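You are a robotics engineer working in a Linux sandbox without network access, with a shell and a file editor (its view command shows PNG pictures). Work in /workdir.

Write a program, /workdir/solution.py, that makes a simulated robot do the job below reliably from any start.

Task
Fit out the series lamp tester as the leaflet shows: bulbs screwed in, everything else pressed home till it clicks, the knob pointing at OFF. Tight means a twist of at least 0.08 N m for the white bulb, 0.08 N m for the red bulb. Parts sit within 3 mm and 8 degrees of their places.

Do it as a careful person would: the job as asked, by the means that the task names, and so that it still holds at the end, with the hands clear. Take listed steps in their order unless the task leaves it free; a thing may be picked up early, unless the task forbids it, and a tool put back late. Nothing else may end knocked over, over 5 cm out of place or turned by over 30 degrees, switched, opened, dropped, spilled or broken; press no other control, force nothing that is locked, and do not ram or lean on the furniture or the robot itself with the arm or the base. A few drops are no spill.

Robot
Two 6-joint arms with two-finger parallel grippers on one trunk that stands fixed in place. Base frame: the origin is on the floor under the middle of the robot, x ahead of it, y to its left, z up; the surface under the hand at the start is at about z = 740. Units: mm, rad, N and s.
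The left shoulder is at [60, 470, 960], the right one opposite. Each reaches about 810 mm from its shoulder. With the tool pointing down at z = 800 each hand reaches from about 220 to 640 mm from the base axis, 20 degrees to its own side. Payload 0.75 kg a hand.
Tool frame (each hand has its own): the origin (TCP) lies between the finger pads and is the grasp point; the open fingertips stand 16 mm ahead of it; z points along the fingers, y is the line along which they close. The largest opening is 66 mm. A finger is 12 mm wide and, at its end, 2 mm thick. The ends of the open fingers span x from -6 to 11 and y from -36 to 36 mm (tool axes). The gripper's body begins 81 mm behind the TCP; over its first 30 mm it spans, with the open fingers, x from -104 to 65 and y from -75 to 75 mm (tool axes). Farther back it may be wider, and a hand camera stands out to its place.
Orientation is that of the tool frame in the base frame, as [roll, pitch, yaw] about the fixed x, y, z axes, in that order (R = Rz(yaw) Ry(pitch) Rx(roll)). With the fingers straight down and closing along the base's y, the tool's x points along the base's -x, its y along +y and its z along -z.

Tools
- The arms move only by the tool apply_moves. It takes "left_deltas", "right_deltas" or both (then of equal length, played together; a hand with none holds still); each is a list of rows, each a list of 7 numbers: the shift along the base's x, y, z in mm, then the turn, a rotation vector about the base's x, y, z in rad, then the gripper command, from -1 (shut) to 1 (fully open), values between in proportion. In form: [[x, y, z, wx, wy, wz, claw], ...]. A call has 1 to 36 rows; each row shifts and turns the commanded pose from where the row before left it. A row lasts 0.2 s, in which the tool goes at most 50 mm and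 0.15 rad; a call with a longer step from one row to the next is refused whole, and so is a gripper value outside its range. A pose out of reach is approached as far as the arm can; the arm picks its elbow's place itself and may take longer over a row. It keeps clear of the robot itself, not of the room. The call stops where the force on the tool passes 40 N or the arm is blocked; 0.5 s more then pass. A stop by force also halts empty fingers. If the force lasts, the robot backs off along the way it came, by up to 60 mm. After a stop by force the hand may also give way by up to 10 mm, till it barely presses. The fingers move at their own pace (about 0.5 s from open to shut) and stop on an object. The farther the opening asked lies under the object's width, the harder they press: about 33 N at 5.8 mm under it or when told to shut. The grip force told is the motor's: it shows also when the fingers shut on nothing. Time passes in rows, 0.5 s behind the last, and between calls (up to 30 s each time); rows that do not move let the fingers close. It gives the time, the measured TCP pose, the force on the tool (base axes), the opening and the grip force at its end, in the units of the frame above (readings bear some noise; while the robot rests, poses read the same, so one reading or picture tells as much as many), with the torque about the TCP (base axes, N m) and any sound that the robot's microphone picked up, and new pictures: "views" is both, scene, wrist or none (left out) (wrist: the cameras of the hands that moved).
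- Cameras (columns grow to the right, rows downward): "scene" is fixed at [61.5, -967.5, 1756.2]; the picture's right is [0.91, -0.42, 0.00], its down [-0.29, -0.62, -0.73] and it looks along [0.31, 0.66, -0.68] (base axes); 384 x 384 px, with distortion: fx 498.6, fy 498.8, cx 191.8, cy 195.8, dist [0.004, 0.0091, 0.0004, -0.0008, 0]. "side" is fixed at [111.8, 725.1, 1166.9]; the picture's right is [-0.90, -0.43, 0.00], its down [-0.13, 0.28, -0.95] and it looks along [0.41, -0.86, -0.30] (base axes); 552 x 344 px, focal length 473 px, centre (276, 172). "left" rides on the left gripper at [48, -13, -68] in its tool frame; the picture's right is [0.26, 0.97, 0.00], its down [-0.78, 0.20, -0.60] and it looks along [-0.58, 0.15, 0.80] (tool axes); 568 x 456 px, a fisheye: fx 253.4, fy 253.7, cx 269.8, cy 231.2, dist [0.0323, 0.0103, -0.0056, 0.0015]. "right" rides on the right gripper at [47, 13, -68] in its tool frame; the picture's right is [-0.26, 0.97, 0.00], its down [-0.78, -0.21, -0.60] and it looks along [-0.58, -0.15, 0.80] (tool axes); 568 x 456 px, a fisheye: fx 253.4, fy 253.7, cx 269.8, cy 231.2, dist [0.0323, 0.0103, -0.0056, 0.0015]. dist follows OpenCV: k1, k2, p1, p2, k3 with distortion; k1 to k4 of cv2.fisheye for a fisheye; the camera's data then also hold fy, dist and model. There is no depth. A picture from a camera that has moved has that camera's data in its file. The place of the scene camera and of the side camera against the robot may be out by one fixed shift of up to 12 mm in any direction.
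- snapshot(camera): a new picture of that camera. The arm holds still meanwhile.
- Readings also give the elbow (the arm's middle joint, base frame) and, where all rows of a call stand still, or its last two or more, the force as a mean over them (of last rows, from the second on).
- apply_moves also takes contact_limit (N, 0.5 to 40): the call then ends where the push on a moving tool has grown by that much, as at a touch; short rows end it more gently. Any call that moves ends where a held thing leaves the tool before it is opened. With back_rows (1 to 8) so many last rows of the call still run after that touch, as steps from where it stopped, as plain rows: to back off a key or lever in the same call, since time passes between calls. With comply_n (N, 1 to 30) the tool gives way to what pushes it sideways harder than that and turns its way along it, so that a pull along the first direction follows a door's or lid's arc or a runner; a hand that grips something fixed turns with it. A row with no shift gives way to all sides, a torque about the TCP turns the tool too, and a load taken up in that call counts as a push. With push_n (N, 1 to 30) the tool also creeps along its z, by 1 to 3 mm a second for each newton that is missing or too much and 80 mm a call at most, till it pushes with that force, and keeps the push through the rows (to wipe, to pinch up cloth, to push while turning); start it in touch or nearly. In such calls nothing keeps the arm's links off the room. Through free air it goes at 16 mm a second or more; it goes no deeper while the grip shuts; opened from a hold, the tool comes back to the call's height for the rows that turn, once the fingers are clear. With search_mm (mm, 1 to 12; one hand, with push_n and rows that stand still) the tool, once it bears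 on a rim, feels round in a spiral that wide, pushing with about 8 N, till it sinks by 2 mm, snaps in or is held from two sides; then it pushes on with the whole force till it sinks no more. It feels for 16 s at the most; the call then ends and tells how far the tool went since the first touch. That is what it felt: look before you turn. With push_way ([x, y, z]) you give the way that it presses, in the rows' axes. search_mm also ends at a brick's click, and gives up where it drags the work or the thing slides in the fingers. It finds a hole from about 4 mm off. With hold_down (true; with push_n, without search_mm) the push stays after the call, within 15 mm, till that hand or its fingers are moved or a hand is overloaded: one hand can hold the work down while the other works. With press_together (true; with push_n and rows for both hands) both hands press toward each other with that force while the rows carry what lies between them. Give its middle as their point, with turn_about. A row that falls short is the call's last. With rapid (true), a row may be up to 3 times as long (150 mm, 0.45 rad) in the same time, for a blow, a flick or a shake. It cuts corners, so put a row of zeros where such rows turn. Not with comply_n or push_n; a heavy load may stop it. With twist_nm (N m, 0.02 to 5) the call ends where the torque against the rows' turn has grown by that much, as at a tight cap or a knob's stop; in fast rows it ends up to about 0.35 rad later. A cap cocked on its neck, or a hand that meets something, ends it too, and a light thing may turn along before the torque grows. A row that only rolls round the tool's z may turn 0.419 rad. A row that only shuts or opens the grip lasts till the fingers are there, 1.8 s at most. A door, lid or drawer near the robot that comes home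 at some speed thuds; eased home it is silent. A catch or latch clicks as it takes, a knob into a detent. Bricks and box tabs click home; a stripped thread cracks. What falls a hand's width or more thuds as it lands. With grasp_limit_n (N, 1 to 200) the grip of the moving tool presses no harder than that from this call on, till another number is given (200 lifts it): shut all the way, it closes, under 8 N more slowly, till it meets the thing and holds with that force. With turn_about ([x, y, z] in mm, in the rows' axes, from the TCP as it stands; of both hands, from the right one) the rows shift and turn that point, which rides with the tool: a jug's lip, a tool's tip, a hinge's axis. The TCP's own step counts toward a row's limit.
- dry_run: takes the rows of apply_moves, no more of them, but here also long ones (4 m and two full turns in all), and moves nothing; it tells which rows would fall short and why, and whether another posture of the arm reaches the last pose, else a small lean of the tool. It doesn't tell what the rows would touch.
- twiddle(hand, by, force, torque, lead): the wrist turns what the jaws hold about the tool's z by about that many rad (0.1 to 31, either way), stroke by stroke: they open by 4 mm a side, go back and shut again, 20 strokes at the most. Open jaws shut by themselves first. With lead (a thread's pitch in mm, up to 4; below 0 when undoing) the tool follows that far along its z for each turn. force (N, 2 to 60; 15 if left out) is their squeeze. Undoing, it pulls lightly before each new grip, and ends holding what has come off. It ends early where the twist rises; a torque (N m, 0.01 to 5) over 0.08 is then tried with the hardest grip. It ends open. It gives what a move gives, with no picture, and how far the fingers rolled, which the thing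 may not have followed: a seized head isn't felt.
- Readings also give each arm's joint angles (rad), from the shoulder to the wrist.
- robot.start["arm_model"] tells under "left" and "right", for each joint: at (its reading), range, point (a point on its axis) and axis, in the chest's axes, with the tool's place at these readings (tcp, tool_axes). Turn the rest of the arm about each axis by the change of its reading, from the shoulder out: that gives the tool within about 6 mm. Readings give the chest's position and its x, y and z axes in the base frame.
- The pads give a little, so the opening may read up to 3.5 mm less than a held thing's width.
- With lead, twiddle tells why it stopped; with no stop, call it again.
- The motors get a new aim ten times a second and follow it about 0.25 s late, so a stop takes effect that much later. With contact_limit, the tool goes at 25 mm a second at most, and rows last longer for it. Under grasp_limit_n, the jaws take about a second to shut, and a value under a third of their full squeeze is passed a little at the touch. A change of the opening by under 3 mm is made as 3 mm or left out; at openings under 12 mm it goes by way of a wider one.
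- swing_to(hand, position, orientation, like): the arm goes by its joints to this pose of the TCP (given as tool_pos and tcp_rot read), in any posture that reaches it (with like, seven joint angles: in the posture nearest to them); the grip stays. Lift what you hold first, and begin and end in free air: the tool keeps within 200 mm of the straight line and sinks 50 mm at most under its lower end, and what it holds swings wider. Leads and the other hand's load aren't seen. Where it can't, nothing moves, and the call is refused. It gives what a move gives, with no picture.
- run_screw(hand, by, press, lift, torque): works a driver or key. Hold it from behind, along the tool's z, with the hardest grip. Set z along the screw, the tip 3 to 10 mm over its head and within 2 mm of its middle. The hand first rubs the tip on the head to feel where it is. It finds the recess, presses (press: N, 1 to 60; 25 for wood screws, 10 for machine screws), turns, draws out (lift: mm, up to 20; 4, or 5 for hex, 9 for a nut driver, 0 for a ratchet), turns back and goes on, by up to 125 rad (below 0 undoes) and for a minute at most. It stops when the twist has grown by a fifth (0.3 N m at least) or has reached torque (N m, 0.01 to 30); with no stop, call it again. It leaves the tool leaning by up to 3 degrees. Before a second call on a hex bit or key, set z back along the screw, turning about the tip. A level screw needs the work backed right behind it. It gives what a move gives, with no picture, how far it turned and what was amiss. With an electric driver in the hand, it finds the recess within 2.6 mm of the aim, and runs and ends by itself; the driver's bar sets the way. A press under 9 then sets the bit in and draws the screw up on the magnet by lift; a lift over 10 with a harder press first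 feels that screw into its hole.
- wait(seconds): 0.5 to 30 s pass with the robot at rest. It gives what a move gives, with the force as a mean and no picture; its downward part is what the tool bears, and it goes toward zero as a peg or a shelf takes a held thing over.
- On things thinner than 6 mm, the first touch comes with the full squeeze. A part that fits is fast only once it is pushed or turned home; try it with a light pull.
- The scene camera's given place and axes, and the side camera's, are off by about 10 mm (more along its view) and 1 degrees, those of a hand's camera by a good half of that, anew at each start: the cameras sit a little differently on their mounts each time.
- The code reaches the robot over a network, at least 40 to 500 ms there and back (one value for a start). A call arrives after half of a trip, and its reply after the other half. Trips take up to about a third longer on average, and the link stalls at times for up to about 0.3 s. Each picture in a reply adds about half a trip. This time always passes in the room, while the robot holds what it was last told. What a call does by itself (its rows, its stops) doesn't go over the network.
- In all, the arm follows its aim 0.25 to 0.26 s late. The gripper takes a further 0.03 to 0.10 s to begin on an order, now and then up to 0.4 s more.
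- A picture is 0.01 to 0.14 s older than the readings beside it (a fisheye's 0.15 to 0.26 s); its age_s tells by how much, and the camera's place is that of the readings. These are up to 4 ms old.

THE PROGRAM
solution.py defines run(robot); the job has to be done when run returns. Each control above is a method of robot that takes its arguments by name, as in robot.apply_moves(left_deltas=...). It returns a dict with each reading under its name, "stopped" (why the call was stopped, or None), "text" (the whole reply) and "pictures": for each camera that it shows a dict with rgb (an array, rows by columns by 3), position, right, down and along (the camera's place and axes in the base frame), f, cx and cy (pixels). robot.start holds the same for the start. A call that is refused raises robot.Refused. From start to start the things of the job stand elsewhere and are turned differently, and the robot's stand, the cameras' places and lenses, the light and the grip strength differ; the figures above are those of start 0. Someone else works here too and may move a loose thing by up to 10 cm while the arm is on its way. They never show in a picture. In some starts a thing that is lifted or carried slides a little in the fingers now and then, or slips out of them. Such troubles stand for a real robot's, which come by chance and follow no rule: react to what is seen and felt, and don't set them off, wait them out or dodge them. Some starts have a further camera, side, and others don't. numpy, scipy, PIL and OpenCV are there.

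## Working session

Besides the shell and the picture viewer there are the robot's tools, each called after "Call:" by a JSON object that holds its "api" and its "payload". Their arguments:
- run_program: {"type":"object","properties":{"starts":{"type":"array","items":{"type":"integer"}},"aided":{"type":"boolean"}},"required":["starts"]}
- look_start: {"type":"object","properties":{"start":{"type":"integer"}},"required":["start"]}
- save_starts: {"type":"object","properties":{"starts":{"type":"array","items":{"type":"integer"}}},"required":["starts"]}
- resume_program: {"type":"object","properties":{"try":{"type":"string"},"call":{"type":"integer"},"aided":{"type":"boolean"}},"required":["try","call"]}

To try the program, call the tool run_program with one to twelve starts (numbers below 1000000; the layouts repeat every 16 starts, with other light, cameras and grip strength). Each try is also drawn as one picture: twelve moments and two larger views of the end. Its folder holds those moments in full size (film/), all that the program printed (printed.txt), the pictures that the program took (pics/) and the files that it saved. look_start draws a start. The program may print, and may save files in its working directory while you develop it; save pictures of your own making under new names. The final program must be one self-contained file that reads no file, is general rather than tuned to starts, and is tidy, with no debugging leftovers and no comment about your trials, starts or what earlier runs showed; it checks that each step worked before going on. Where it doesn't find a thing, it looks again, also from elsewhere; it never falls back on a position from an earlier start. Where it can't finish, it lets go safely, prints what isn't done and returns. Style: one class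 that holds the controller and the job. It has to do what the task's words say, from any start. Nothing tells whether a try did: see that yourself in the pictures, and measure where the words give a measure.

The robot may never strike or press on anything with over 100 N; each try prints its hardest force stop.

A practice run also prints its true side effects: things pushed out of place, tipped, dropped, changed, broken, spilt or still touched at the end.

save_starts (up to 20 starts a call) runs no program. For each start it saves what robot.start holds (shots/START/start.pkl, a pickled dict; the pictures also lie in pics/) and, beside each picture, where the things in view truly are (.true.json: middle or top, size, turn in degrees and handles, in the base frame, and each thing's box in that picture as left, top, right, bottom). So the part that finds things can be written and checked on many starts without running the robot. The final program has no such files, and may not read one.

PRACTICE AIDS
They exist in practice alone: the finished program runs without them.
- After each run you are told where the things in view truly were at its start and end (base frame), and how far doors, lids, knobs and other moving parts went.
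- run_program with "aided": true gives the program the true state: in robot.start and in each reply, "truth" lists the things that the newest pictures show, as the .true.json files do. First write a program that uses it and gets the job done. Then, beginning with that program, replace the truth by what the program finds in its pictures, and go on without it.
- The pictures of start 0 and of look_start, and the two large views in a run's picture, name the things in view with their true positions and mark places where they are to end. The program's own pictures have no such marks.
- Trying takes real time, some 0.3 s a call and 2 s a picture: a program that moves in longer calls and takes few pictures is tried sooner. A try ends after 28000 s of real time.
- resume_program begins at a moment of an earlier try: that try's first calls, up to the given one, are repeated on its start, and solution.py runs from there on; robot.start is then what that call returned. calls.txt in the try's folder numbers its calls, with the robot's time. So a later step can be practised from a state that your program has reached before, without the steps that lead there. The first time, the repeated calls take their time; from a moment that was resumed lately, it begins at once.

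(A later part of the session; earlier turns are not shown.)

```bash
cd /workdir; cat src/g_find.py src/d_world.py
```

```text
# ---------------------------------------------------------------- finding the parts

def backdrop(tone, behind):
    """How well tones suit what lies behind them: a paint of the bench, or the table (below 0)."""
    bare = np.maximum(density(tone, TABLE), density(tone, MAT))
    return np.where(behind < 0, bare, np.max([density(tone, BOARD), density(tone, WOOD), density(tone, behind)], 0))


def floor_height(x, y):
    """The height of the table, the job board or the tester's plate."""
    return np.where((np.abs(x) < 105) & (np.abs(y) < 165), PLATE, BOARD_TOP * ((np.abs(x) < 125) & (np.abs(y) < 360)))


class Part:
    """A part where it was last seen or left; `socket` is its place once it is fitted."""

    def __init__(self, kind, T):
        self.kind, self.socket, self.inspected = kind, None, False
        self.put(T)

    def put(self, T):
        self.pose, self.middle, self.thing, self.patches = T, T[:3, 3], (self.kind.solid, T), None

    def overlaps(self, other):
        return other.kind.solid.distance(apply(inv(other.pose) @ self.pose, self.kind.skin)).min() < -4


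class Clues:
    """For a view at half its size: which pixels show a paint that the bench and the table don't account for."""

    def __init__(self, view, bench):
        self.view, self.tone = view, tones(view.image[::2, ::2] / np.float32(64))
        down = -view.rays(view.lens.pixels[::2, ::2])[..., 2]
        self.footprint = np.float32((2 * (view.eye[2] - 20) / view.lens.f[0] / np.maximum(down, 0.05)) ** 2)
        self.blind, self.maps = view.hidden[::2, ::2] | (down < 0.2), {}
        depth, _, _, paint = view.cast([(bench, np.eye(4))], view.lens.pixels[::4, ::4].reshape(-1, 2))
        size = view.hidden[::4, ::4].shape
        self.depth, paint = np.float32(depth.reshape(size).clip(0, 5000)), paint.reshape(size).repeat(2, 0).repeat(2, 1)
        self.ground = np.zeros(paint.shape, np.float32)
        for p in np.unique(paint):
            near = cv2.dilate(np.uint8(paint == p), np.ones((5, 5), np.uint8)) > 0
            self.ground[near] = np.maximum(self.ground[near], (1 + (p >= 0)) * backdrop(self.tone[near], p))
        plain = np.uint8(((self.ground > 1.5) | (backdrop(self.tone, BOARD) > 1.5) | (paint >= 0)) & ~self.blind)
        patches = cv2.connectedComponents(cv2.morphologyEx(plain, cv2.MORPH_OPEN, np.ones((3, 3), np.uint8)))[1]
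        near_bench = np.bincount(patches.ravel(), paint.ravel() >= 0) > 20
        self.plain = np.float32(np.where(patches > 0, (near_bench | (np.bincount(patches.ravel()) > 2500))[patches], -1))

    def of(self, paint):
        """From -1, against the paint, to 1; patches too large for a part count little."""
        if paint not in self.maps:
            own = density(self.tone, paint)
            values = np.float32((own - self.ground - 0.1) / (own + self.ground + 0.1) * ~self.blind)
            patches = cv2.connectedComponents(cv2.erode(np.uint8(values > 0), np.ones((3, 3), np.uint8)))[1]
            large = np.bincount(patches.ravel(), self.footprint.ravel()) > 4500
            large = cv2.dilate(np.uint8(large[patches] & (patches > 0)), np.ones((5, 5), np.uint8)) > 0
            self.maps[paint] = np.minimum(values, np.where(large, np.float32(0.3), np.float32(1)))
        return self.maps[paint]

    def shows(self, P, slack):
        uv = self.view.project(P)
        return self.view.sees(uv) & (sample(self.depth, uv / 4) > np.linalg.norm(P - self.view.eye, axis=-1) - slack)

    def explain(self, part):
        """Take the pixels of a known part out of the search."""
        hull = cv2.convexHull(np.int32(self.view.project(apply(part.pose, part.kind.skin)) / 2 + 0.5))
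        self.blind = cv2.fillConvexPoly(np.uint8(self.blind), hull, 1) > 0
        for values in self.maps.values():
            values[self.blind] = 0


def spots(clues, kind, area, count):
    """The places in an area (x and y ranges) where the views agree on a patch of the kind's paint and size."""
    cell = 4.0
    x, y = np.meshgrid(np.arange(*area[0], cell), np.arange(*area[1], cell), indexing="ij")
    radius, thin = kind.size / cell, -kind.solid.pieces[0].distance(np.zeros(3))
    layers = np.stack([np.stack([x, y, floor_height(x, y) + thin + lift], -1) for lift in (0, 13, 28)]).astype(np.float32)
    total, weight = np.zeros((2,) + layers.shape[:3], np.float32)
    for clue in clues:
        w = clue.shows(layers, 8) * (250 / np.linalg.norm(layers - clue.view.eye, axis=-1)) ** 2
        total += w * sample(clue.of(kind.paint), clue.view.project(layers) / 2)
        weight += w
    votes = np.maximum(total / (weight + 0.3) + 0.5, 0)
    score = ndimage.gaussian_filter(votes, (0, 0.3 * radius, 0.3 * radius)) - ndimage.gaussian_filter(votes, (0, 1.1 * radius, 1.1 * radius))
    best = score.max(0)
    i, j = np.nonzero((best == ndimage.maximum_filter(best, int(1.3 * radius) | 1)) & (best > 0.12))
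    order = np.argsort(-best[i, j])[:count]
    return layers[score.argmax(0)[i, j], i, j][order].astype(float)


def witnesses(clues, point, count):
    """The few views that show a point best, from ways that differ."""
    clues = [clue for clue in clues if clue.shows(point + 8 * np.r_[np.eye(3), -np.eye(3)], 25).sum() >= 5]
    chosen = []
    while clues and len(chosen) < count:
        def cost(clue):
            way = clue.view.eye - point
            apart = min([angle_between(way, other.view.eye - point) for other in chosen] + [0.6])
            return np.linalg.norm(way) / (0.4 + apart)
        chosen.append(min(clues, key=cost))
        clues.remove(chosen[-1])
    return chosen


class Silhouettes:
    """The patches of a kind's paints about a spot, their rims stressed, cut from several views for a pinhole camera that faces the spot."""

    HALF = 80

    def __init__(self, clues, kind, spot):
        self.kind, self.cuts = kind, []
        a, b = np.meshgrid(*[np.arange(-self.HALF, self.HALF + 1.0)] * 2)
        for clue in clues:
            facing = pose(frame(spot - clue.view.eye, EX), clue.view.eye)
            f = np.linalg.norm(spot - clue.view.eye)
            uv = clue.view.project(apply(facing, np.stack([a, b, np.full_like(a, f)], -1))) / 2
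            matrix = np.array([[f, 0, self.HALF], [0, f, self.HALF], [0, 0, 1]]) @ inv(facing)[:3]
            maps = {paint: sample(clue.of(paint), uv) for paint in set(kind.dot_paints)}
            maps = {paint: values - 0.75 * cv2.GaussianBlur(values, (0, 0), 0.2 * kind.size) for paint, values in maps.items()}
            self.cuts.append((clue.view.eye, np.float32(matrix), maps))

    def cover(self, poses):
        """For each pose: the share of the part's silhouettes that shows its paints, less the share that doesn't."""
        kind, poses, total = self.kind, np.float32(poses), 0
        for eye, matrix, maps in self.cuts:
            way = np.einsum("ni,nij->nj", np.float32(unit(eye - poses[:, :3, 3])), poses[:, :3, :3])
            rows = (matrix @ poses).transpose(1, 0, 2).reshape(-1, 4)
            for paint, values in maps.items():
                own = kind.dot_paints == paint
                u, v, w = (rows @ kind.dots[own].T).reshape(3, len(poses), -1)
                facing = np.maximum(way @ kind.normals[own].T, 0)
                total = total + (cv2.remap(values, u / w, v / w, cv2.INTER_LINEAR) * facing).sum(1)
        return 4 * total / len(self.cuts) / len(kind.dots)

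    def search(self, spot, space):
        """For each side that the part may have uppermost: the pose about the spot that covers the patches best."""
        random, sides = np.random.default_rng(1), len(self.kind.rests)
        turns = Rotation.from_rotvec(random.normal(size=(sides * 400, 3)) * 0.2).as_matrix().reshape(sides, 400, 3, 3)
        turns = turns @ rot_z(around(400)) @ self.kind.rests[:, None]
        strays = random.normal(size=(sides, 400, 3)) * (2 + 0.3 * self.kind.size * random.random((sides, 400, 1)) ** 2)
        poses = pose(turns, spot + strays - turns @ self.kind.dots[:, :3].mean(0) * random.random((sides, 400, 1)))
        for count, spread in zip(np.geomspace(12, 1.1, 14).astype(int), np.geomspace(1.0, 0.1, 14)):
            flat = poses.reshape(-1, 4, 4)
            scores = (self.cover(flat) - unrest(self.kind, flat, space)).reshape(poses.shape[:-2])
            if poses.ndim == 5:
                poses, scores = np.take_along_axis(poses, scores.argmax(2)[..., None, None, None], 2)[:, :, 0], scores.max(2)
            best = np.take_along_axis(poses, np.argsort(-scores, 1)[:, :count, None, None], 1)[:, :, None]
            steps = random.normal(size=(sides, count, 60 // count + 5, 6)) * spread
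            steps[..., 0, :], steps[..., 1::3, :3], steps[..., 2::3, 3:] = 0, 0, 0
            turns = Rotation.from_rotvec(0.25 * steps[..., 3:].reshape(-1, 3)).as_matrix().reshape(sides, count, -1, 3, 3)
            poses = pose(turns @ best[..., :3, :3], best[..., :3, 3] + 3.5 * steps[..., :3])
        order = np.argsort(-scores.max(1))
        return best[order, 0, 0], scores.max(1)[order]


def unrest(kind, poses, space):
    """How unlikely these poses are for a part at rest: sunk into something, afloat or askew."""
    gap = space.clearance(poses, kind.dots[::2, :3])
    x, y, z = np.abs(poses[:, 2, :3]).T
    level = np.maximum(z, np.hypot(x, y) if kind.round else np.maximum(x, y))
    return 0.04 * np.maximum(-gap - 1.5, 0) + 0.02 * np.clip(gap - 2.5, 0, 5) + 0.15 * np.arccos(np.minimum(level, 1))


def fine_pose(views, solid, T, others, reaches=(6, 4, 3), prior=weights(5, 0.2), slack=1.0):
    """Lay a thing's outline on the edges in the views; also gives the share of it that was found."""
    guess = T
    for reach in reaches:
        edges = [view.edges([(solid, T)] + others, reach, 2.0 + reach / 6, slack) for view in views]
        x, _, found = align(edges, T[:3, 3], prior, difference(guess, T), np.geomspace(reach / 2.5, max(reach / 8, 0.6), 6))
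        T = nudged(T, x)
    return T, found


def pixels_about(view, middle, reach, count):
    """The pixels in sight of a square grid that faces the camera, and the grid's step in mm."""
    a, b = combinations(*[np.linspace(-reach, reach, count)] * 2)
    uv = view.project(middle + np.c_[a, b, 0 * a] @ frame(middle - view.eye, EX).T)
    return uv[view.sees(uv)], 2 * reach / (count - 1)


def resemblance(views, kind, poses, others, on_table=True):
    """For each pose: how well the part, drawn there, accounts for the pixels that it would cover, from -1 to 1."""
    total, area = np.zeros((2, len(poses)))
    for view in views:
        uv, _ = pixels_about(view, poses[0, :3, 3], kind.size, 50)
        tone = tones(view.colours(uv))
        behind, _, _, paint = view.cast(others, uv)
        ground = backdrop(tone, paint) + 0.1
        for k, T in enumerate(poses):
            depth, _, _, paint = view.cast([(kind.solid, T)], uv)
            on = (depth < behind + 3) & (paint >= 0)
            own = density(tone[on], paint[on])
            total[k] += ((own - ground[on]) / (own + ground[on]) if on_table else 2 * likeness(tone[on], paint[on], 2.0) - 1).sum()
            area[k] += on.sum()
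    return total / (area.mean() + 20)


def marking(view, kind, poses, others):
    """For each pose: how plainly the part's mark shows where it then would (1 and more is plain; below 0 it is missing)."""
    mark, middles = kind.mark, apply(poses, kind.mark.points.mean(0))
    uv = view.project(apply(poses, np.r_[mark.points, mark.beside]))
    seen = view.sees(uv).all(1) & (view.cast(others, view.project(middles))[0] > np.linalg.norm(middles - view.eye, axis=1) - 3)
    facing = (poses[:, :3, :3] @ kind.telling * unit(view.eye - middles)).sum(1)
    on, beside = np.split(tones(view.colours(uv)) @ mark.mix, [len(mark.points)], 1)
    value = np.median(on, 1) - (np.median(beside, 1) if beside.size else 0)
    return seen * np.maximum(facing - 0.15, 0) * (value - mark.least) / mark.plain


def prongs(view, kind, poses, others):
    """The same for the part's pins or blades, which may glint in any shade."""
    uv, cell = pixels_about(view, poses[0, :3, 3], kind.size, 70)
    tone, (behind, _, _, paint) = tones(view.colours(uv)), view.cast(others, uv)
    body = view.cast([(Solid(kind.solid.pieces[:1]), poses[0])], uv)[0] < behind + 3
    ground, totals = density(tone, kind.paint) + ~body * backdrop(tone, paint), []
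    for T in poses:
        depth, _, piece, paint = view.cast([(kind.solid, T)], uv)
        on = (depth < behind + 3) & (piece > 0)
        own = density(tone[on], paint[on]) + 0.1
        totals.append(((own - ground[on]) / (own + ground[on])).sum())
    return np.array(totals) * cell ** 2 / 60


def twin_scores(views, kind, T, others):
    """For each twin of a pose: how plainly the views show the part lying that way round."""
    return sum((marking if kind.mark else prongs)(view, kind, T @ kind.twins, others) for view in views)


def true_twin(views, kind, T, others):
    """The pose turned the way round that the part lies."""
    if len(kind.twins) == 1:
        return T
    scores = twin_scores(views, kind, T, others)
    return T @ kind.twins[scores.argmax()] if scores.max() > scores[0] + 0.3 else T


def telling_ways(views, kind, T, others):
    """While the views leave in doubt which way round a part lies: the ways from which that would show."""
    if len(kind.twins) == 1:
        return []
    scores = twin_scores(views, kind, T, others)
    rival = np.where(np.trace(kind.twins, axis1=1, axis2=2) < 3.8, scores, -np.inf).argmax()
    ways = (T @ kind.twins[[0, rival]])[:, :3, :3] @ kind.telling
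    return [way for way in ways if scores[0] - scores[rival] < 1 and way[2] > -0.7]


def size_up(clues, kind, spot, others, space, guesses=(), shakes=0):
    """The pose of a part of this kind near a spot, and how sure it is that there is one.

    The best poses are shaken up to so many times, to see whether they settle in a better place."""
    clues = witnesses(clues, spot, 4)
    if len(clues) < 2:
        return None, 0.0
    views, random = [clue.view for clue in clues], np.random.default_rng(2)

    def settled(T, reaches, loose=True):
        T, _ = fine_pose(views, kind.solid, T, others, reaches, weights(5, 0.4))
        T, found = fine_pose(views, kind.solid, true_twin(views, kind, T, others), others, (4, 3))
        like = (resemblance(views, kind, T[None], others) - loose * unrest(kind, T[None], space))[0]
        small = max(sample(clue.of(kind.paint), clue.view.project(apply(T, kind.dots[:, :3] / 2)) / 2).max() for clue in clues)
        return T, 2 * found ** 2 * np.sqrt(max(like, 0) * max(small, floor_height(*T[:2, 3]) == PLATE))

    poses, scores = Silhouettes(clues, kind, spot).search(spot, space)
    tries = [settled(T, (5,)) for T in [*poses[scores > max(0.05, scores[0] - 0.15)][:4], *guesses]]
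    tries += [settled(T, (5,), False) for T in kind.holders + kind.sockets if np.linalg.norm(T[:2, 3] - spot[:2]) < 20]
    if not tries:
        return None, 0.0
    for k in range(shakes):
        tries.sort(key=score_of, reverse=True)
        if not 0 < tries[0][1] < 0.7:
            break
        T = tries[k % 4 // 2 % len(tries)][0] @ random.choice(kind.twins)
        T = nudged(T, np.r_[0, 0, 0, random.normal(size=3) * 5 / kind.size])
        tries.append(settled(pose(rot_z(1.2 * k) @ kind.rests[0], tries[0][0][:3, 3]) if k % 2 else T, (8, 5)))
    T, sure = max(tries, key=score_of)
    return true_twin(views, kind, T, others), sure


def find_parts(clues, wanted, area, others, space):
    """The parts of the `wanted` kinds (a list, with repeats) that the views surely show in an area, and the doubtful ones."""
    parts, doubtful, wanted = [], [], list(wanted)
    for paint in (GREEN, BLUE, YELLOW, RED, ORANGE, CHINA, BAKELITE):
        sightings = []
        for kind in {kind.name: kind for kind in wanted if kind.paint == paint}.values():
            for rank, spot in enumerate(spots(clues, kind, area, 6 + 2 * wanted.count(kind))):
                T, sure = size_up(clues, kind, spot, others, space)
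                sightings.append((Part(kind, at(*spot) if T is None else T), sure + 0.05 / (2 + rank)))
        for part, sure in sorted(sightings, key=score_of, reverse=True):
            if part.kind not in wanted or any(part.overlaps(other) for other in parts):
                continue
            if sure < 0.2:
                doubtful.append((part, sure))
                continue
            wanted.remove(part.kind)
            parts.append(part)
            for clue in clues:
                clue.explain(part)
    return parts, [part for part, _ in sorted(doubtful, key=score_of, reverse=True)]


def held_pose(view, kind, tool, hold, others, doubt):
    """The pose of a part between the jaws: near `hold`, unless it shows clearly better where it may have slid."""
    axes = np.kron(np.eye(2), tool[:3, :3])

    def settled(T, reaches, doubt):
        prior = axes @ weights(np.array([1, 0.5, 1]) * doubt, np.array([0.015, 0.04, 0.015]) * doubt) @ axes.T
        T, found = fine_pose([view], kind.solid, T, others, reaches, prior, 2.0)
        return T, found * (1 + resemblance([view], kind, T[None], others, False)[0]) / 2

    x, z, tilt = combinations(*[np.arange(-10, 10.1, 1.25)] * 2, (-0.05, 0, 0.05))
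    slides = np.c_[x, 0 * x, z, 0 * x, tilt, 0 * x] @ axes.T
    T, score = settled(tool @ hold, (8, 4, 3), doubt)
    found = [(T, 1.2 * score + 0.03)]
    for tilt in np.arange(-4, 5) * 0.15:
        T = tool @ turned_about(hold, PADS, tilt * EY)
        edges = view.edges([(kind.solid, T)] + others, 32, 6.0, 2.0)
        votes = agreement(edges.offset, edges.score, slides @ edges.jacobian(T[:3, 3]).T, 3.5)[0].sum(1)
        T, score = settled(nudged(T, slides[(votes * (1 - 0.01 * np.hypot(x, z))).argmax()]), (5, 3), 1.5)
        slip = difference(inv(tool) @ T, hold)
        found.append((T, score / (1 + 0.01 * np.linalg.norm(slip[:3]) + 0.25 * abs(slip[4]))))
    return max(found, key=score_of)[0]


# ---------------------------------------------------------------- the things of the job

(CREAM, CHINA, STEEL, GREY, BLACK, BAKELITE, SLOT, WOOD, BOARD, TABLE, MAT, RED, ORANGE, SHELL, BRASS, YELLOW,
 GREEN, BLUE, ZINC, SHEEN) = range(20)
# Per paint: hue (two log ratios), the way in which it varies most, its spread along and across that, its log brightness.
PAINTS = np.array([
    [0.05, -0.18, -0.82, 0.025, 0.018, 4.97, 5.50], [0.03, -0.11, -0.92, 0.039, 0.018, 4.85, 5.56],
    [0.03, -0.09, -0.92, 0.050, 0.019, 4.44, 5.44], [0.08, -0.18, -1.35, 0.038, 0.021, 4.41, 5.02],
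    [0.05, -0.14, -1.18, 0.189, 0.067, 3.26, 4.49], [0.045, -0.075, -0.9, 0.040, 0.022, 3.25, 4.9],
    [0.37, -0.36, -1.17, 0.164, 0.087, 2.63, 3.79], [0.32, -0.36, -1.06, 0.072, 0.025, 3.35, 4.67],
    [0.18, -0.35, -1.10, 0.036, 0.022, 4.19, 5.04], [0.18, -0.23, -1.00, 0.040, 0.019, 3.75, 4.97],
    [-0.17, -0.20, -0.16, 0.022, 0.021, 4.20, 4.80], [1.05, -0.22, -0.11, 0.298, 0.065, 3.70, 5.00],
    [0.55, -1.26, -1.48, 0.319, 0.065, 3.81, 4.92], [0.45, -1.00, -1.44, 0.456, 0.075, 3.47, 4.48],
    [0.30, -0.86, -1.37, 0.112, 0.028, 3.86, 4.84], [0.21, -1.09, -1.53, 0.269, 0.030, 3.76, 5.18],
    [-0.46, -0.50, 0.71, 0.086, 0.032, 3.94, 5.08], [-0.37, 0.29, -0.43, 0.085, 0.024, 3.96, 5.17],
    [0.04, -0.10, -0.92, 0.050, 0.019, 4.20, 4.95], [0.0, -0.11, 0.0, 0.150, 0.120, 5.15, 5.60]], np.float32)
WARMER_IN_SHADE = np.float32(np.isin(np.arange(len(PAINTS)), (BAKELITE, WOOD)) * 0.12)
BOARD_TOP, PLATE = 9.0, 48.8
LAMPS = {"red bulb": (52.0, 40.0), "white bulb": (52.0, 115.0)}
CUPS = {"green capacitor": (-45.0, 20.0, 17.5, GREEN), "blue capacitor": (-45.0, 75.0, 15.0, BLUE),
        "yellow capacitor": (-45.0, 125.0, 12.5, YELLOW)}
JACKS = [(-12.0, -45.0), (-47.0, -45.0), (-82.0, -45.0)]
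FUSE_BASES = [(50.0, -45.0), (50.0, -115.0)]
NEON, SHAFT = (4.0, -3.0), (-55.0, -118.0)
BULB_RINGS = [(75.0, 225.0), (75.0, 305.0)]
LINK_HOLDERS = [(-10.0, -225.0), (-55.0, -225.0), (-100.0, -225.0)]
FUSE_HOLDERS = [(70.0, -225.0), (70.0, -300.0)]


def tester():
    """The empty tester. It sets the bench's frame: the origin on the table under its middle, x away from its front."""
    z = PLATE
    pieces = [Box(0, 0, BOARD_TOP, z - 0.4, 210, 330, WOOD), Box(0, 0, z - 0.4, z, 200, 320, CREAM)]
    for (x, y), ring in zip(LAMPS.values(), (RED, GREY)):
        pieces += [Round(x, y, z, z + 0.1, 33.5, ring), Round(x, y, z, z + 2.5, 28.7, CHINA),
                   Round(x, y, z + 2.5, z + 25, 20.8, CHINA, bore=(12.9, 20, SHELL, SHELL))]
    for x, y, r, paint in CUPS.values():
        pieces += [Round(x, y, z, z + 0.1, r + 7.5, paint),
                   Round(x, y, z, z + 13, r + 2.9, BLACK, bore=(r + 0.6, 12.8, BLACK, paint))]
    for x, y in JACKS:
        for side in (-9.5, 9.5):
            pieces += [Round(x, y + side, z, z + 15, 6.2, RED), Box(x, y + side, z + 15, z + 15.05, 4.3, 4.3, SLOT)]
    for x, y in FUSE_BASES:
        pieces += [Box(x, y, z, z + 15.6, 66, 32, CHINA)]
        pieces += [Box(x + side, y, z + 15.6, z + 15.65, 11, 3.1, SLOT) for side in (-18, 18)]
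    pieces += [Round(*NEON, z, z + 2.4, 10.4, GREY), Round(*NEON, z + 2.4, z + 9.5, 4.3, STEEL),
               Round(*SHAFT, z, z + 2.1, 8, BRASS), Round(*SHAFT, z + 2.1, z + 14.4, 2.9, STEEL)]
    return Solid(pieces)


def job_board():
    """The board on which the tester stands, with its holders for the loose parts."""
    z = BOARD_TOP
    pieces = [Box(0, 0, 0, z, 250, 720, BOARD)]
    pieces += [Round(x, y, z, z + 17, 21.2, WOOD, bore=(15.2, 16.9, WOOD, WOOD)) for x, y in BULB_RINGS]
    pieces += [Round(x, y, z, z + 3.5, r + 5.5, WOOD, bore=(r + 0.5, 3.4, WOOD, BOARD))
               for x, y, r in ((-75, 215, 12.5), (-20, 265, 15), (-75, 315, 17.5))]
    for x, y in LINK_HOLDERS:
        slots = [Box(x, y + side, z + 15, z + 15.05, 5.8, 5.8, SLOT) for side in (-9.5, 9.5)]
        pieces += [Box(x, y, z, z + 15, 18, 38, WOOD, slots=slots), *slots]
    for x, y in FUSE_HOLDERS:
        slots = [Box(x + side, y, z + 13, z + 13.05, 12.8, 5.8, SLOT) for side in (-18, 18)]
        pieces += [Box(x, y, z, z + 13, 60, 26, WOOD, slots=slots), *slots]
    pieces += [Round(x, -305, z, z + 8, 2.0, STEEL) for x in (-25, -90)]
    return Solid(pieces)


class Mark(NamedTuple):
    """Points on an end face. A mix of their tones, less that of any points beside them, passes `least`, and plainly so by `plain`."""

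    points: np.ndarray
    beside: np.ndarray
    mix: tuple
    least: float
    plain: float


class Kind:
    """A sort of part. Its own frame has z up as it is fitted, and the origin in the middle of its main piece.

    spins: in how many turns about z it looks the same.  sockets: its fitted poses.  sink: how far it goes into them.
    pinches: (the axis that the jaws close along, the points that they may hold).  stands: what may be up when it is set down.
    twins: turns that lay the main piece on itself but give the part another look.  mark: tells twins apart, unless prongs do.
    holders: its places on the board.  thread: how far it is screwed down from where it stands in its socket."""

    def __init__(self, name, pieces, spins, sockets, sink, pinches, stands, twins, mark=None, holders=(), thread=0.0):
        self.name, self.solid, self.paint, self.sink, self.mark, self.thread = name, Solid(pieces), pieces[0].paint, sink, mark, thread
        self.spins, self.twins, self.pinches = pose(rot_z(around(spins))), pose(np.array(twins)), pinches
        self.sockets, self.holders = ([at(*place) for place in places] for places in (sockets, holders))
        self.telling = EZ * (np.sign(mark.points[0, 2]) if mark else -1)
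        self.round = not isinstance(pieces[0], Box)
        self.rests = np.array([frame(up, EX).T for up in ([EX, EZ, -EZ] if self.round else [EX, EY, EZ, -EZ])])
        self.skin = self.solid.skin(4.0)
        self.skin = self.skin[self.solid.distance(self.skin) > -0.5]
        self.foot, self.top, self.size = self.skin[:, 2].min(), self.skin[:, 2].max(), np.linalg.norm(self.skin, axis=1).max()
        self.stands = [pose(frame(up, EY).T, -(self.skin @ unit(up)).min() * EZ) for up in stands]
        bulk = [piece for piece in pieces if piece.distance(piece.centre) < -0.7]
        points = [piece.skin(1.5) for piece in bulk]
        paints, points = np.repeat([piece.paint for piece in bulk], list(map(len, points))), np.concatenate(points)
        chosen = np.random.default_rng(0).permutation(np.flatnonzero(self.solid.distance(points) > -0.3))[:160]
        points, self.dot_paints = points[chosen], paints[chosen]
        self.normals = np.float32(unit(np.stack([self.solid.distance(points + e) - self.solid.distance(points - e) for e in np.eye(3)], 1)))
        self.dots = np.float32(np.c_[points - 0.3 * self.normals, np.ones(len(points))])


def kinds():
    """The parts, in the leaflet's order."""
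    def grid(x=(0,), y=(0,), z=(0,)):
        return np.stack(combinations(x, y, z), 1)

    ends = [np.eye(3), rot_x(np.pi)]
    red = (2 / 3, -1 / 3, 1)
    pointer = np.linspace([4, 0, 9.1], [13, 0, 9.1], 8)
    beside = np.concatenate([pointer @ rot_z(a) for a in (-0.9, -0.6, 0.6, 0.9)])
    made = [
        Kind("lens", [Round(0, 0, -6.7, 6.7, 9, ORANGE), Round(0, 0, 6.7, 9.9, 9, ORANGE, 5.5)],
             spins=24, sockets=[(*NEON, PLATE + 9.1)], sink=7.1, pinches=[(EY, grid(z=(0, 3))), (EZ, grid(z=(1.6,)))],
             stands=[EZ, EX], twins=ends,
             mark=Mark(circle(7, -6.7, 2), circle(2.5, -6.7, 1), red, 0.07, 0.08)),
        Kind("knob", [Round(0, 0, -8.9, 8.9, 16, BAKELITE, 15.4), Box(8.2, 0, 8.9, 9.3, 12.5, 2.8, STEEL)],
             spins=1, sockets=[(*SHAFT, PLATE + 11.2)], sink=12.1,
             pinches=[(R @ EY, grid(z=(1,))) for R in rot_z(around(24)[:12])] + [(EZ, grid())],
             stands=[EZ, EX], twins=[end @ spin for end in ends for spin in rot_z(around(72))], mark=Mark(pointer, beside, red, 0.15, 0.25)),
        Kind("link", [Box(0, 0, -11.85, 11.85, 12.7, 32.7, BAKELITE, 2.4)] + [Round(0, y, -25.5, -11.85, 1.4, STEEL) for y in (-9.5, 9.5)],
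             spins=2, sockets=[(x, y, PLATE + 27) for x, y in JACKS], sink=14.0,
             pinches=[(EY, grid(x=(-2, 2), z=(-2, 4))), (EX, grid(y=(-7, 0, 7), z=(0, 4))), (EZ, grid(x=(-2, 2), y=(-2, 0, 2)))],
             stands=[EX, EY, -EZ], twins=ends,
             holders=[(x, y, BOARD_TOP + 27) for x, y in LINK_HOLDERS]),
        Kind("fuse", [Box(0, 0, -11, 11, 55.9, 21.8, CHINA, 2.6)] + [Box(x, 0, -22.8, -11, 9.9, 1.6, BRASS) for x in (-18, 18)],
             spins=2, sockets=[(x, y, PLATE + 26.6) for x, y in FUSE_BASES], sink=12.0,
             pinches=[(EY, grid(x=(-22, -11, 0, 11, 22), z=(0, 5))), (EX, grid(z=(0, 3))), (EZ, grid(y=(-3, 0, 3)))],
             stands=[EX, EY, -EZ], twins=rot_x(around(4)), holders=[(x, y, BOARD_TOP + 24) for x, y in FUSE_HOLDERS])]
    for name, (x, y, r, paint) in CUPS.items():
        hue = PAINTS[paint, :2]
        black_top = Mark(circle(r - 6, 25.3, 3), np.zeros((0, 3)), (*-hue / (hue @ hue), 0), -0.55, 0.06)
        made.append(Kind(name, [Round(0, 0, -25.3, 25.3, r, paint), Round(0, 0, 25.3, 25.35, r - 2.8, BAKELITE)],
                         spins=24, sockets=[(x, y, PLATE + 25.5)], sink=12.8, pinches=[(EY, grid(z=(-10, 0, 8, 16))), (EZ, grid())],
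                         stands=[EZ, EX], twins=ends, mark=black_top))
    for (name, place), paint in zip(LAMPS.items(), (RED, CHINA)):
        made.append(Kind(name, [Ball(0, 22.5, paint), Round(0, 0, -26.9, -11.3, 12.8, paint, 18), Round(0, 0, -46.2, -26.9, 12.8, ZINC),
                                Round(0, 0, -51.5, -46.2, 5.7, ZINC, 12.8)],
                         spins=24, sockets=[(*place, PLATE + 67)], sink=9.0, pinches=[(R @ EY, grid()) for R in rot_x([0, 0.35, 0.7])],
                         stands=[(0.978, 0, 0.208)],
                         twins=ends[:1], holders=[(x, y, BOARD_TOP + 51.5) for x, y in BULB_RINGS], thread=10.7))
    return {kind.name: kind for kind in made}
```

```bash
cd /workdir; cp -r src src_bak9; cat src/h_space.py src/i_arm.py src/j_plan.py; cat tap.py full.py; cat b1.py
```

```text
class Space:
    """The distance to the nearest thing, up to FAR, on a grid over the table."""

    CELL, FAR, CORNER, SHAPE = 2.0, 24.0, np.array([-340.0, -560.0, 0.0]), np.array([320, 560, 82])

    def __init__(self, grid=None):
        heights = np.minimum(np.arange(self.SHAPE[2]) * self.CELL, self.FAR)
        self.grid = np.broadcast_to((4 * heights).astype(np.int8), self.SHAPE).copy() if grid is None else grid.copy()

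    @classmethod
    def patches(cls, solid, T):
        """The distances round each piece of a thing, with their places in the grid."""
        patches = []
        for piece in solid.pieces:
            skin = apply(T, piece.skin(max(piece.reach / 3, 2.0)))
            low, high = (np.clip((corner - cls.CORNER) / cls.CELL, 0, cls.SHAPE).astype(int)
                         for corner in (skin.min(0) - cls.FAR, skin.max(0) + cls.FAR + 2 * cls.CELL))
            values = np.zeros(high - low, np.int8)
            cells = (np.indices((1, *values.shape[1:])).reshape(3, -1).T + low) * cls.CELL + cls.CORNER
            for i, layer in enumerate(values):
                distance = piece.distance(apply(inv(T), cells + i * cls.CELL * EX))
                layer.flat = np.round(4 * distance.clip(-cls.FAR, cls.FAR))
            patches.append((tuple(map(slice, low, high)), values))
        return patches

    def add(self, patches):
        for place, values in patches:
            np.minimum(self.grid[place], values, out=self.grid[place])
        return self

    def distance(self, P):
        cells = (P - self.CORNER.astype(P.dtype)) / P.dtype.type(self.CELL)
        x, y = (np.clip(cells[..., k] + 0.5, 0, self.SHAPE[k] - 1).astype(np.int32) for k in (0, 1))
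        z = np.clip(cells[..., 2], 0, self.SHAPE[2] - 1.001)
        index, share = (x * self.SHAPE[1] + y) * self.SHAPE[2] + z.astype(np.int32), z % 1
        return np.minimum((self.grid.take(index) * (1 - share) + self.grid.take(index + 1) * share) / 4, P[..., 2])

    def clearance(self, poses, points, needs=0.0):
        """For each pose: by how much the points clear everything, beyond what each needs."""
        chunks = np.array_split(poses.astype(np.float32), len(poses) * len(points) // 100000 + 1)
        return np.concatenate([(self.distance(apply(T, points.astype(np.float32))) - needs).min(1) for T in chunks])


class Heaps:
    """Whatever else stands or lies on the table. Views from above leave its height open, so there are two coarse
    grids of distances: to all that it may fill, and to a mound on its footprint."""

    CELL, CORNER, SHAPE = 7.0, np.array([-280.0, -644.0, 3.5]), np.array([100, 185, 44])
    X, Y = np.indices(SHAPE[:2]) * CELL + CORNER[:2, None, None]
    LEVELS = CORNER[2] + np.arange(SHAPE[2]) * CELL

    def __init__(self, heights, slopes=(3.5, 1.3)):
        inward = self.CELL * ndimage.distance_transform_edt(heights > 0)
        self.most, self.least = (self.field(self.LEVELS < np.minimum(heights, 5 + slope * inward)[..., None]) for slope in slopes)

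    @classmethod
    def unseen(cls):
        """A cautious guess, for the time before the table has been looked over."""
        return cls(np.maximum(np.clip(1.5 * (cls.X - 110), 0, 280), np.clip(2 * (np.abs(cls.Y) - 340), 0, 150)) + 50 * (cls.X > -270), (9, 9))

    @classmethod
    def carved(cls, clues):
        """All that no view shows the bare table or the bench behind."""
        standing, heights = floor_height(cls.X, cls.Y) < PLATE, np.zeros_like(cls.X)
        for z in cls.LEVELS[cls.LEVELS > BOARD_TOP]:
            P = np.c_[cls.X[standing], cls.Y[standing], np.full(standing.sum(), z)]
            plain, other = np.zeros((2, len(P)))
            for clue in clues if len(P) else []:
                uv = clue.view.project(P) / 2
                shown = sample(clue.plain, uv) * (clue.shows(P, 12) & (sample(np.uint8(clue.blind), uv) == 0))
                plain, other = plain + (shown > 0.5), other + (shown < -0.5)
            standing[standing] = (other > 2.5 * plain) | (plain == 0) & (heights[standing] > 0)
            heights[standing] = z + 1
        return cls(ndimage.grey_closing(ndimage.grey_opening(heights, 3), 7))

    def field(self, filled):
        filled[-1, -1, 0] = True
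        outside, inside = (np.float32(ndimage.distance_transform_edt(cells)) for cells in (~filled, filled))
        return self.CELL * np.where(filled, 0.5 - inside, outside - 0.5)

    def clearance(self, poses, points):
        """For each pose: the points' least distances from the heaps at their largest and at their smallest."""
        found = []
        for T in np.array_split(np.float32(poses), len(poses) * len(points) // 100000 + 1):
            cells = ((apply(T, np.float32(points)) - self.CORNER) / self.CELL + 0.5).astype(int)
            cells = np.ravel_multi_index(np.moveaxis(cells, -1, 0), self.SHAPE, mode="clip")
            found.append([grid.ravel()[cells].min(1) for grid in (self.most, self.least)])
        return np.concatenate(found, 1)


class Arm:
    """What is known of one arm: where its tool truly is, in the bench's frame, for given readings.

    The state is filtered from sightings of the bench: the base's pose, the joints' zeros, the tool's seat, the joints' scales."""

    SPREAD = np.r_[15, 15, 10, 0.01, 0.01, 0.03, [0.03] * 6, 0.7, 0.7, 1.0, [0.005] * 3, [0.003] * 6]
    REST = np.array([0, 0.4, 1.2, 0, 1.0, 0])

    def __init__(self, name, start):
        self.name, self.side = name, 1 if name == "left" else -1
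        self.chain = Chain(start["arm_model"][name], np.array(start["chest position"]))
        picture = start["pictures"][name]
        self.lens, self.gain, self.casts = Lens(picture), np.ones(3), []
        self.mount = self.given_mount = inv(read_pose(start, name)) @ camera_pose(picture)
        self.aim, self.way, self.opening = read_pose(start, name), np.zeros(6), 66.0
        self.body, self.masks, self.load, self.hold = body_points(self.side), {}, None, None
        self.anchor(at(-500, 0, -TABLE_HEIGHT))

    def anchor(self, base):
        """Begin afresh from a rough pose of the robot's base in the bench's frame."""
        self.rough, self.state, self.doubt, self.last = base, np.zeros(24), np.diag(self.SPREAD ** 2), self.REST

    def loosen(self):
        self.doubt = self.doubt + np.diag(np.r_[1, 1, 0, 0, 0, 0.006 ** 2, np.zeros(18)])

    def frames(self, state):
        return moved(self.rough, np.zeros(3), state[:6]), nudged(np.eye(4), state[12:18])

    def true_posture(self, reading, state=None):
        state = self.state if state is None else state
        return reading + state[6:12] + state[18:] * (reading - self.REST)

    def read_posture(self, q):
        return self.REST + (q - self.REST - self.state[6:12]) / (1 + self.state[18:])

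    def tool(self, q, state=None):
        base, seat = self.frames(self.state if state is None else state)
        return base @ self.chain.forward(q) @ seat

    def posture(self, T):
        base, seat = self.frames(self.state)
        return self.chain.inverse(inv(base) @ T @ inv(seat))

    def margin(self, q):
        return self.chain.margin(self.read_posture(q))

    def camera(self, reading, state):
        """The camera's pose at these joint readings, and its slopes by the state."""
        poses = [self.tool(self.true_posture(reading, s), s) @ self.mount for s in state + np.r_[np.zeros((1, 24)), 1e-5 * np.eye(24)]]
        return poses[0], np.stack([difference(T, poses[0]) for T in poses[1:]], 1) * 1e5

    def expect(self, reading):
        """Where the camera should be, and the covariance of that."""
        travel = np.abs(reading - self.last).sum()
        self.doubt = self.doubt + np.diag(np.r_[[0.002] * 2, np.zeros(4), [2e-7 * travel] * 6, np.zeros(12)])
        self.last = reading
        T, J = self.camera(reading, self.state)
        return T, J @ self.doubt @ J.T

    def learn(self, reading, camera, information):
        noise = 4 * np.linalg.inv(information + weights(50, 0.3)) + np.linalg.inv(weights(0.2, 0.001))
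        state = self.state
        for _ in range(3):
            T, J = self.camera(reading, state)
            K = self.doubt @ J.T @ np.linalg.inv(J @ self.doubt @ J.T + noise)
            state = self.state + K @ (difference(camera, T) + J @ (state - self.state))
        self.state, self.doubt = state, self.doubt - K @ J @ self.doubt
        self.doubt = (self.doubt + self.doubt.T) / 2

    def fingers(self, gap):
        if round(gap) not in self.masks:
            self.masks[round(gap)] = finger_mask(self.lens, self.mount, round(gap))
        return self.masks[round(gap)]


def read_pose(reply, name):
    return pose(Rotation.from_euler("xyz", reply[name + "_tcp_rot"]).as_matrix(), reply[name + "_tool_pos"])


def camera_pose(picture):
    R = np.c_[picture["right"], picture["down"], picture["along"]]
    return pose(Rotation.from_matrix(R).as_matrix(), picture["position"])


# ---------------------------------------------------------------- planning grips

ROOM_TO_TAKE, ROOM_TO_LEAVE = 13.0, 8.0
ANYHOW = 6.0


class Grips:
    """The ways to hold a kind of part: the tool's poses in the part's frame, the widths held and the drawbacks.

    The jaws may come askew to flat or straight sides, which turn to them as they shut: `skews` are such poses of the tool."""

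    def __init__(self, kind):
        poses, widths, drawbacks = [], [], []
        for axis, points in kind.pinches:
            line = np.arange(0, 40, 0.1)
            width = round(2 * line[(kind.solid.distance(points[0] + line[:, None] * axis) > 0).argmax()])
            pitch, flip, depth, k = combinations(around(48 if len(points) > 8 else 24), (-1, 1), (12, 7), np.arange(len(points)))
            R = frame(axis, EZ) @ rot_z(pitch) @ rot_x(flip * np.pi / 2)
            T = pose(R, points[k] - TIP[0] * R[..., 0] - depth[:, None] * R[..., 2])
            skin = apply(inv(T), kind.skin)
            play = np.min([finger_distance(skin, min(width + room, 66)) for room in (3, ROOM_TO_TAKE)], (0, 2))
            free = play > -1.5
            drawback = (0.015 * depth + 0.012 * np.hypot(*points[k, :2].T) + 0.002 * np.abs(points[k, 2])
                        + 0.3 * (width > 50) + 0.3 * abs(axis[2]) + 0.4 * np.maximum(1 - play, 0))
            poses.append(T[free])
            widths.append(np.full(free.sum(), width))
            drawbacks.append(drawback[free])
        self.poses, self.widths, self.drawbacks = map(np.concatenate, (poses, widths, drawbacks))
        tilt, yaw = combinations((0, -0.25, 0.25), (0, -0.33, 0.33)) if not kind.thread else np.zeros((2, 1))
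        self.skews, self.skew_costs = at(*PADS) @ pose(rot_x(tilt) @ rot_z(yaw)) @ at(*-PADS), 2 * np.hypot(1.3 * tilt, yaw)

    def shun(self, grip):
        """Make a grip that has failed, and those like it, dearer."""
        self.drawbacks = self.drawbacks + 0.6 * (np.einsum("nij,ij->n", self.poses[:, :3, :3], self.poses[grip, :3, :3]) > 2.9)


def way_up(tool):
    """The steepest way for the open hand to leave what lies between its fingers."""
    return unit(EZ - tool[:3, 1] * tool[2, 1])


def hand_points(arm, width, room, thin=1):
    """Points on a hand that closes on, or opens from, this width, and the clearance that each of them needs."""
    points = np.r_[finger_points(min(width + room, 66)), finger_points(width)[:160:2], arm.body][::thin]
    return points, np.interp(-points[:, 2], [-12, 10, 80], [0.3, 1.5, 6.0])


def hardship(arm, tools, width, room, space, heaps, thin=1, slack=0.0):
    """For each pose of the tool: how awkward it is to bring the hand there from above; infinite where it can't be.

    With slack, the fingers may graze things by so many mm, at a price."""
    cost = np.full(len(tools), np.inf)
    points, needs = hand_points(arm, width, room, thin)
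    few = points[(points @ np.random.default_rng(0).normal(size=(3, 60))).argmax(0)]
    ok = np.flatnonzero((np.float32(tools[:, 2]) @ np.float32(np.c_[few, np.ones(len(few))].T)).min(1) > -slack)
    margin = arm.margin(arm.posture(tools[ok])) + 0.02 * slack
    ok, margin = ok[margin > 0], margin[margin > 0]
    margin = np.minimum(margin, arm.margin(arm.posture(shifted(tools[ok], 45 * EZ))) + 0.08 + 0.02 * slack)
    clear = space.clearance(tools[ok], points, needs)
    most, least = heaps.clearance(tools[ok], points[::2])
    cost[ok] = (2.0 * np.maximum(0.2 + 0.02 * slack - margin, 0) + 0.12 * np.maximum(3 - clear, 0) + 0.6 * np.maximum(-clear, 0)
                + 0.012 * np.clip(10 - most, 0, 40) + 0.06 * np.maximum(4 - least, 0) + 0.15 * (1 + tools[ok, 2, 2]) + 0.8 * np.abs(tools[ok, 2, 1]))
    cost[ok[(clear < -slack) | (margin < 0) | (least < -25)]] = np.inf
    return cost


def site_costs(arms, kind, grips, sites, room, space, heaps, thin=1, slack=0.0, skew=np.eye(4)):
    """By site, arm and grip: the least hardship over the part's like turns, and the turn that gives it."""
    costs = np.full((len(sites), len(arms), len(grips.poses), len(kind.spins)), np.inf, np.float32)
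    for width in np.unique(grips.widths):
        chosen = grips.widths == width
        held = kind.spins @ (grips.poses[chosen, None] @ skew)
        for k in range(0, len(sites), 12):
            tools = sites[k:k + 12, None, None] @ held
            level = np.abs(tools[..., 2, 1]) < (0.75 if thin == 1 else 0.1)
            for a, arm in enumerate(arms):
                cost = np.full(level.shape, np.inf)
                cost[level] = hardship(arm, tools[level], width, room, space, heaps, thin, slack)
                costs[k:k + 12, a, chosen] = cost
    return costs.min(-1), costs.argmin(-1)


def first_move(start, spare, goal, drawbacks, aside=False):
    """The cheapest way from the start to the goal over spare sites (at least one, if `aside`), given costs by (site,) arm and grip.

    Gives the arm and the grip of its first move, and the costs of the whole way by where that move ends:
    at a spare site, at the goal or, failing those, with the part put down anyhow."""
    ends, values = np.r_[spare, goal[None], np.zeros_like(goal)[None]], np.r_[np.full(len(spare), ANYHOW), 0, ANYHOW]
    for _ in range(3):
        onward = (ends + values[:, None, None]).min(0) + drawbacks + 1.0
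        values[:-2] = np.minimum((spare + onward).min((1, 2)), ANYHOW)
    values[-2] = np.inf if aside else 0
    totals = ends + values[:, None, None] + start + drawbacks + 1.0
    _, arm, grip = np.unravel_index(totals.argmin(), totals.shape)
    return arm, grip, totals[:, arm, grip]


class Plan(NamedTuple):
    """The next move of a part: the cost of its whole way, the grip's number, the tool's pose in the part's frame
    once the jaws are shut and its skew before, and the sites to which the part may go, the best first."""

    cost: float
    arm: Arm
    grip: int
    held: np.ndarray
    skew: np.ndarray
    sites: list


import pickle, traceback, zlib, time
class Tap:
    """dev only: records every call"""
    def __init__(s,robot):
        s.r=robot; s.start=robot.start; s.Refused=robot.Refused; s.f=open('calls.pkl','wb'); s.n=0; s.all=[]; s.truth=robot.start.get('truth'); s.put('start',{},robot.start)
    def put(s,name,kw,out):
        out=dict(out)
        for t in out.get('truth') or []:
            if 'centre' in t and not any(u['name']==t['name'] and np.linalg.norm(np.subtract(u['centre'],t['centre']))<5 for u in s.all): s.all.append(t)
        if out.get('truth'): s.truth=out['truth']
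        if out.get('pictures'): out['pictures']={c:{**p,'rgb':cv2.imencode('.png',p['rgb'])[1].tobytes()} for c,p in out['pictures'].items()}
        pickle.dump((name,kw,out),s.f); s.f.flush()
    def note(s,*a): pickle.dump(('note',a,None),s.f)
    def __getattr__(s,name):
        def call(**kw):
            out=getattr(s.r,name)(**kw); s.n+=1; s.put(name,kw,out); return out
        return call
np.set_printoptions(suppress=True,linewidth=200,precision=2)
import resource, gzip
class _P(pickle.Pickler):
    def persistent_id(s,o):
        if isinstance(o,type) and globals().get(o.__name__) is o: return o.__name__
        if type(o).__name__ in('Tap','Replay'): return 'ROBOT'
class _U(pickle.Unpickler):
    def persistent_load(s,n): return None if n=='ROBOT' else globals()[n]
def checkpoint(job):
    now=job.now; job.now=None
    with gzip.open('state_%d.pkl'%job.robot.n,'wb',1) as f: _P(f).dump(job)
    job.now=now; print('checkpoint',job.robot.n)
def restore(robot,run,n):
    with gzip.open('/workdir/runs/%s/state_%d.pkl'%(run,n),'rb') as f: job=_U(f).load()
    job.robot=Tap(robot); job.robot.n=n; job.now=robot.start; return job
def MB(): return 'MB %d cpu %.0f'%(resource.getrusage(0).ru_maxrss//1024,time.process_time())
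def show(job,arm,tag,site=None):
    r=job.now; h=arm.name; s=''
    if site is not None:
        T=job.tool(arm)@arm.hold; f=np.array([0,0,arm.load.kind.foot]); s='foot %s rot %s'%((apply(T,f)-apply(site,f)).round(1),np.degrees(difference(T,site)[3:]).round(1))
    print(tag,'#%d t%.0f'%(job.robot.n,r['time_s']),s,'F',np.round(r.get(h+'_mean force',r[h+'_contact_force']),1),'gap',job.gap(arm),(r['stopped'] or '')[:60],r.get('heard',''))
def log(job,*a):
    r=job.now; h=(job.active or job.right).name
    f=lambda v:'%.2f'%v if isinstance(v,(float,np.floating)) else str(np.round(v,2)) if isinstance(v,np.ndarray) else str(v)
    print('#%d t%.0f'%(job.robot.n,r['time_s']),*map(f,a),'| F',np.round(r.get(h+'_mean force',r[h+'_contact_force']),1),r[h+'_finger_gap'],(r['stopped'] or '')[:70],r.get('heard',''))
TRUE={'lens':'orange neon lens','knob':'regulator knob','link':'black shorting link','fuse':'china fuse carrier'}
def wrong(job,kind,T):
    """estimated pose against the truth of the newest picture"""
    r=job.robot
    if T is None or not getattr(r,'truth',None): return ''
    for t in r.truth:
        if t['name']=='series lamp tester': r.tester=t
    if not isinstance(r.__dict__.get('tester'),dict): return ''
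    B=pose(rot_z(np.radians(r.tester['yaw']+90)),[*r.tester['centre'][:2],740.]); W=B@T
    name=TRUE.get(kind.name,kind.name.replace(' cap',' test cap')); mid=apply(W,(kind.top+kind.foot)/2*EZ)
    c=[t for t in r.truth if t['name']==name]
    if not c: return '(unseen)'
    t=min(c,key=lambda t:np.linalg.norm(t['centre']-mid)); s=''
    if kind.name=='knob': s=' yaw %.0f/%.0f'%(np.degrees(np.arctan2(T[1,0],T[0,0])),(t['yaw']-r.tester['yaw']+180)%360-180)
    return '(err %s tilt %.0f/%d%s)'%((mid-t['centre']).round(0),np.degrees(angle_between(W[:3,2],EZ)),t['tilt'],s)
def finish(job):
    r=job.robot; print('DONE' if all(not job.open_sockets(k) for k in job.kinds.values()) else 'INCOMPLETE',MB(),'t',job.now['time_s'])
def guarded(job):
    try: job.work()
    except Exception: traceback.print_exc(file=sys.stdout)
    finish(job)
import sys
def run(robot):
    with open('log.txt','w',buffering=1) as f:
        out,sys.stdout=sys.stdout,f
        job=Job(Tap(robot)); guarded(job); sys.stdout=out
    print(*[l[:110] for l in open('log.txt') if any(w in l for w in ('TROUBLE','Not done','Error','DONE','INCOMPL'))][-6:],sep='')
"""inspect benchmark: b1.py tag [ids or kinds...]; env G=mean for a steady gain"""
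from z4 import *
from multiprocessing import Pool
B=Solid([p for s,_ in FX for p in s.pieces]); FIX=Space(); FIX.add(Space.patches(B,np.eye(4)))
LENS={}
def lenses(run):
    if run not in LENS: LENS[run]={h:Lens(p) for h,p in calls1(run)['pictures'].items() if h in('left','right')}
    return LENS[run]
def views_of(run,e,G=os.environ.get('G','own')):
    w={'own':0,'mean':1,'mix':0.6}[G]
    return [View(cv2.imdecode(np.frombuffer(s['png'],np.uint8),1),lenses(run)[s['hand']],s['camera'],np.unpackbits(s['fingers']).reshape(456,568),s['gain']**(1-w)*s['mean_gain']**w) for s in e['shots']]
def setup(run,e,**k):
    V=views_of(run,e,**k); others=[Part(K[n],T) for n,T in e['others']]; C=[Clues(v,B) for v in V]
    for c in C:
        for p in others: c.explain(p)
    return V,C,FX+[p.thing for p in others]
def one(a):
    run,e=a; V,C,O=setup(run,e); kind=K[e['name']]; tr=[t for t in e['truth'] if t[0]==e['name']]; out=[]
    for n in range(2,len(C)+1):
        T,sure=size_up(C[:n],kind,e['T'][:3,3],O,FIX,[e['T']]+[x[4] for x in out[-1:] if x[4] is not None],16); ok=None; d=(0,0); open_=0
        if T is not None:
            if tr:
                m=apply(T,(kind.top+kind.foot)/2*EZ); t=min(tr,key=lambda t:np.linalg.norm(t[1]-m)); d=np.linalg.norm(t[1]-m),np.degrees(np.arccos(np.clip(T[2,2],-1,1)))-t[2]; ok=d[0]<4 and abs(d[1])<12
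            open_=len(telling_ways(V[:n],kind,T,O)); d=(*d,twin_scores(V[:n],kind,T,O)[0] if len(kind.twins)>1 else 0)
        out.append((sure,ok if tr else None,d,open_,T))
        if sure>0.35 and ok and not open_: break
    return e['id'],e['name'],bool(tr),out
def cases(keys=()):
    return [(r,e) for r in RUNS for e in pickle.load(open(f'v/seq_{r}.pkl','rb'))[1] if len(e['shots'])>1 and (e['truth'] or not os.environ.get('TRUE')) and (not keys or any(e['id'].startswith(k) or e['name'].startswith(k) for k in keys))]
def report(R):
    T=[r for r in R if r[2]]; M=[r for r in R if not r[2]]
    for k in K:
        s=[r[3][0][0] for r in T if r[1]==k and r[3][0][1]]
        if s: print('%s n%d p10 %.2f med %.2f open %d;'%(k[:5],len(s),*np.percentile(s,[10,50]),sum(r[3][0][3]>0 for r in T if r[1]==k)),end=' ')
    print('\nwrong/weak:',' | '.join('%s %s '%(r[0],r[1][:4])+' '.join('%.0f%s%s'%(100*s,'' if ok else '!(%.0f,%.0f)'%d[:2],'?'*bool(o)) for s,ok,d,o,_ in r[3]) for r in T if not r[3][0][1] or r[3][0][0]<0.2))
    M.sort(key=lambda r:-max(x[0] for x in r[3])); print('mirages',len(M),' | '.join('%s %s '%(r[0],r[1][:4])+' '.join('%.0f(%.1f)'%(100*x[0],x[2][-1]) for x in r[3]) for r in M[:10]))
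if __name__=='__main__':
    with Pool(2) as p: R=p.map(one,cases(sys.argv[2:]),4)
    pickle.dump(R,open('/tmp/b1_%s.pkl'%sys.argv[1],'wb')); report(R)
```

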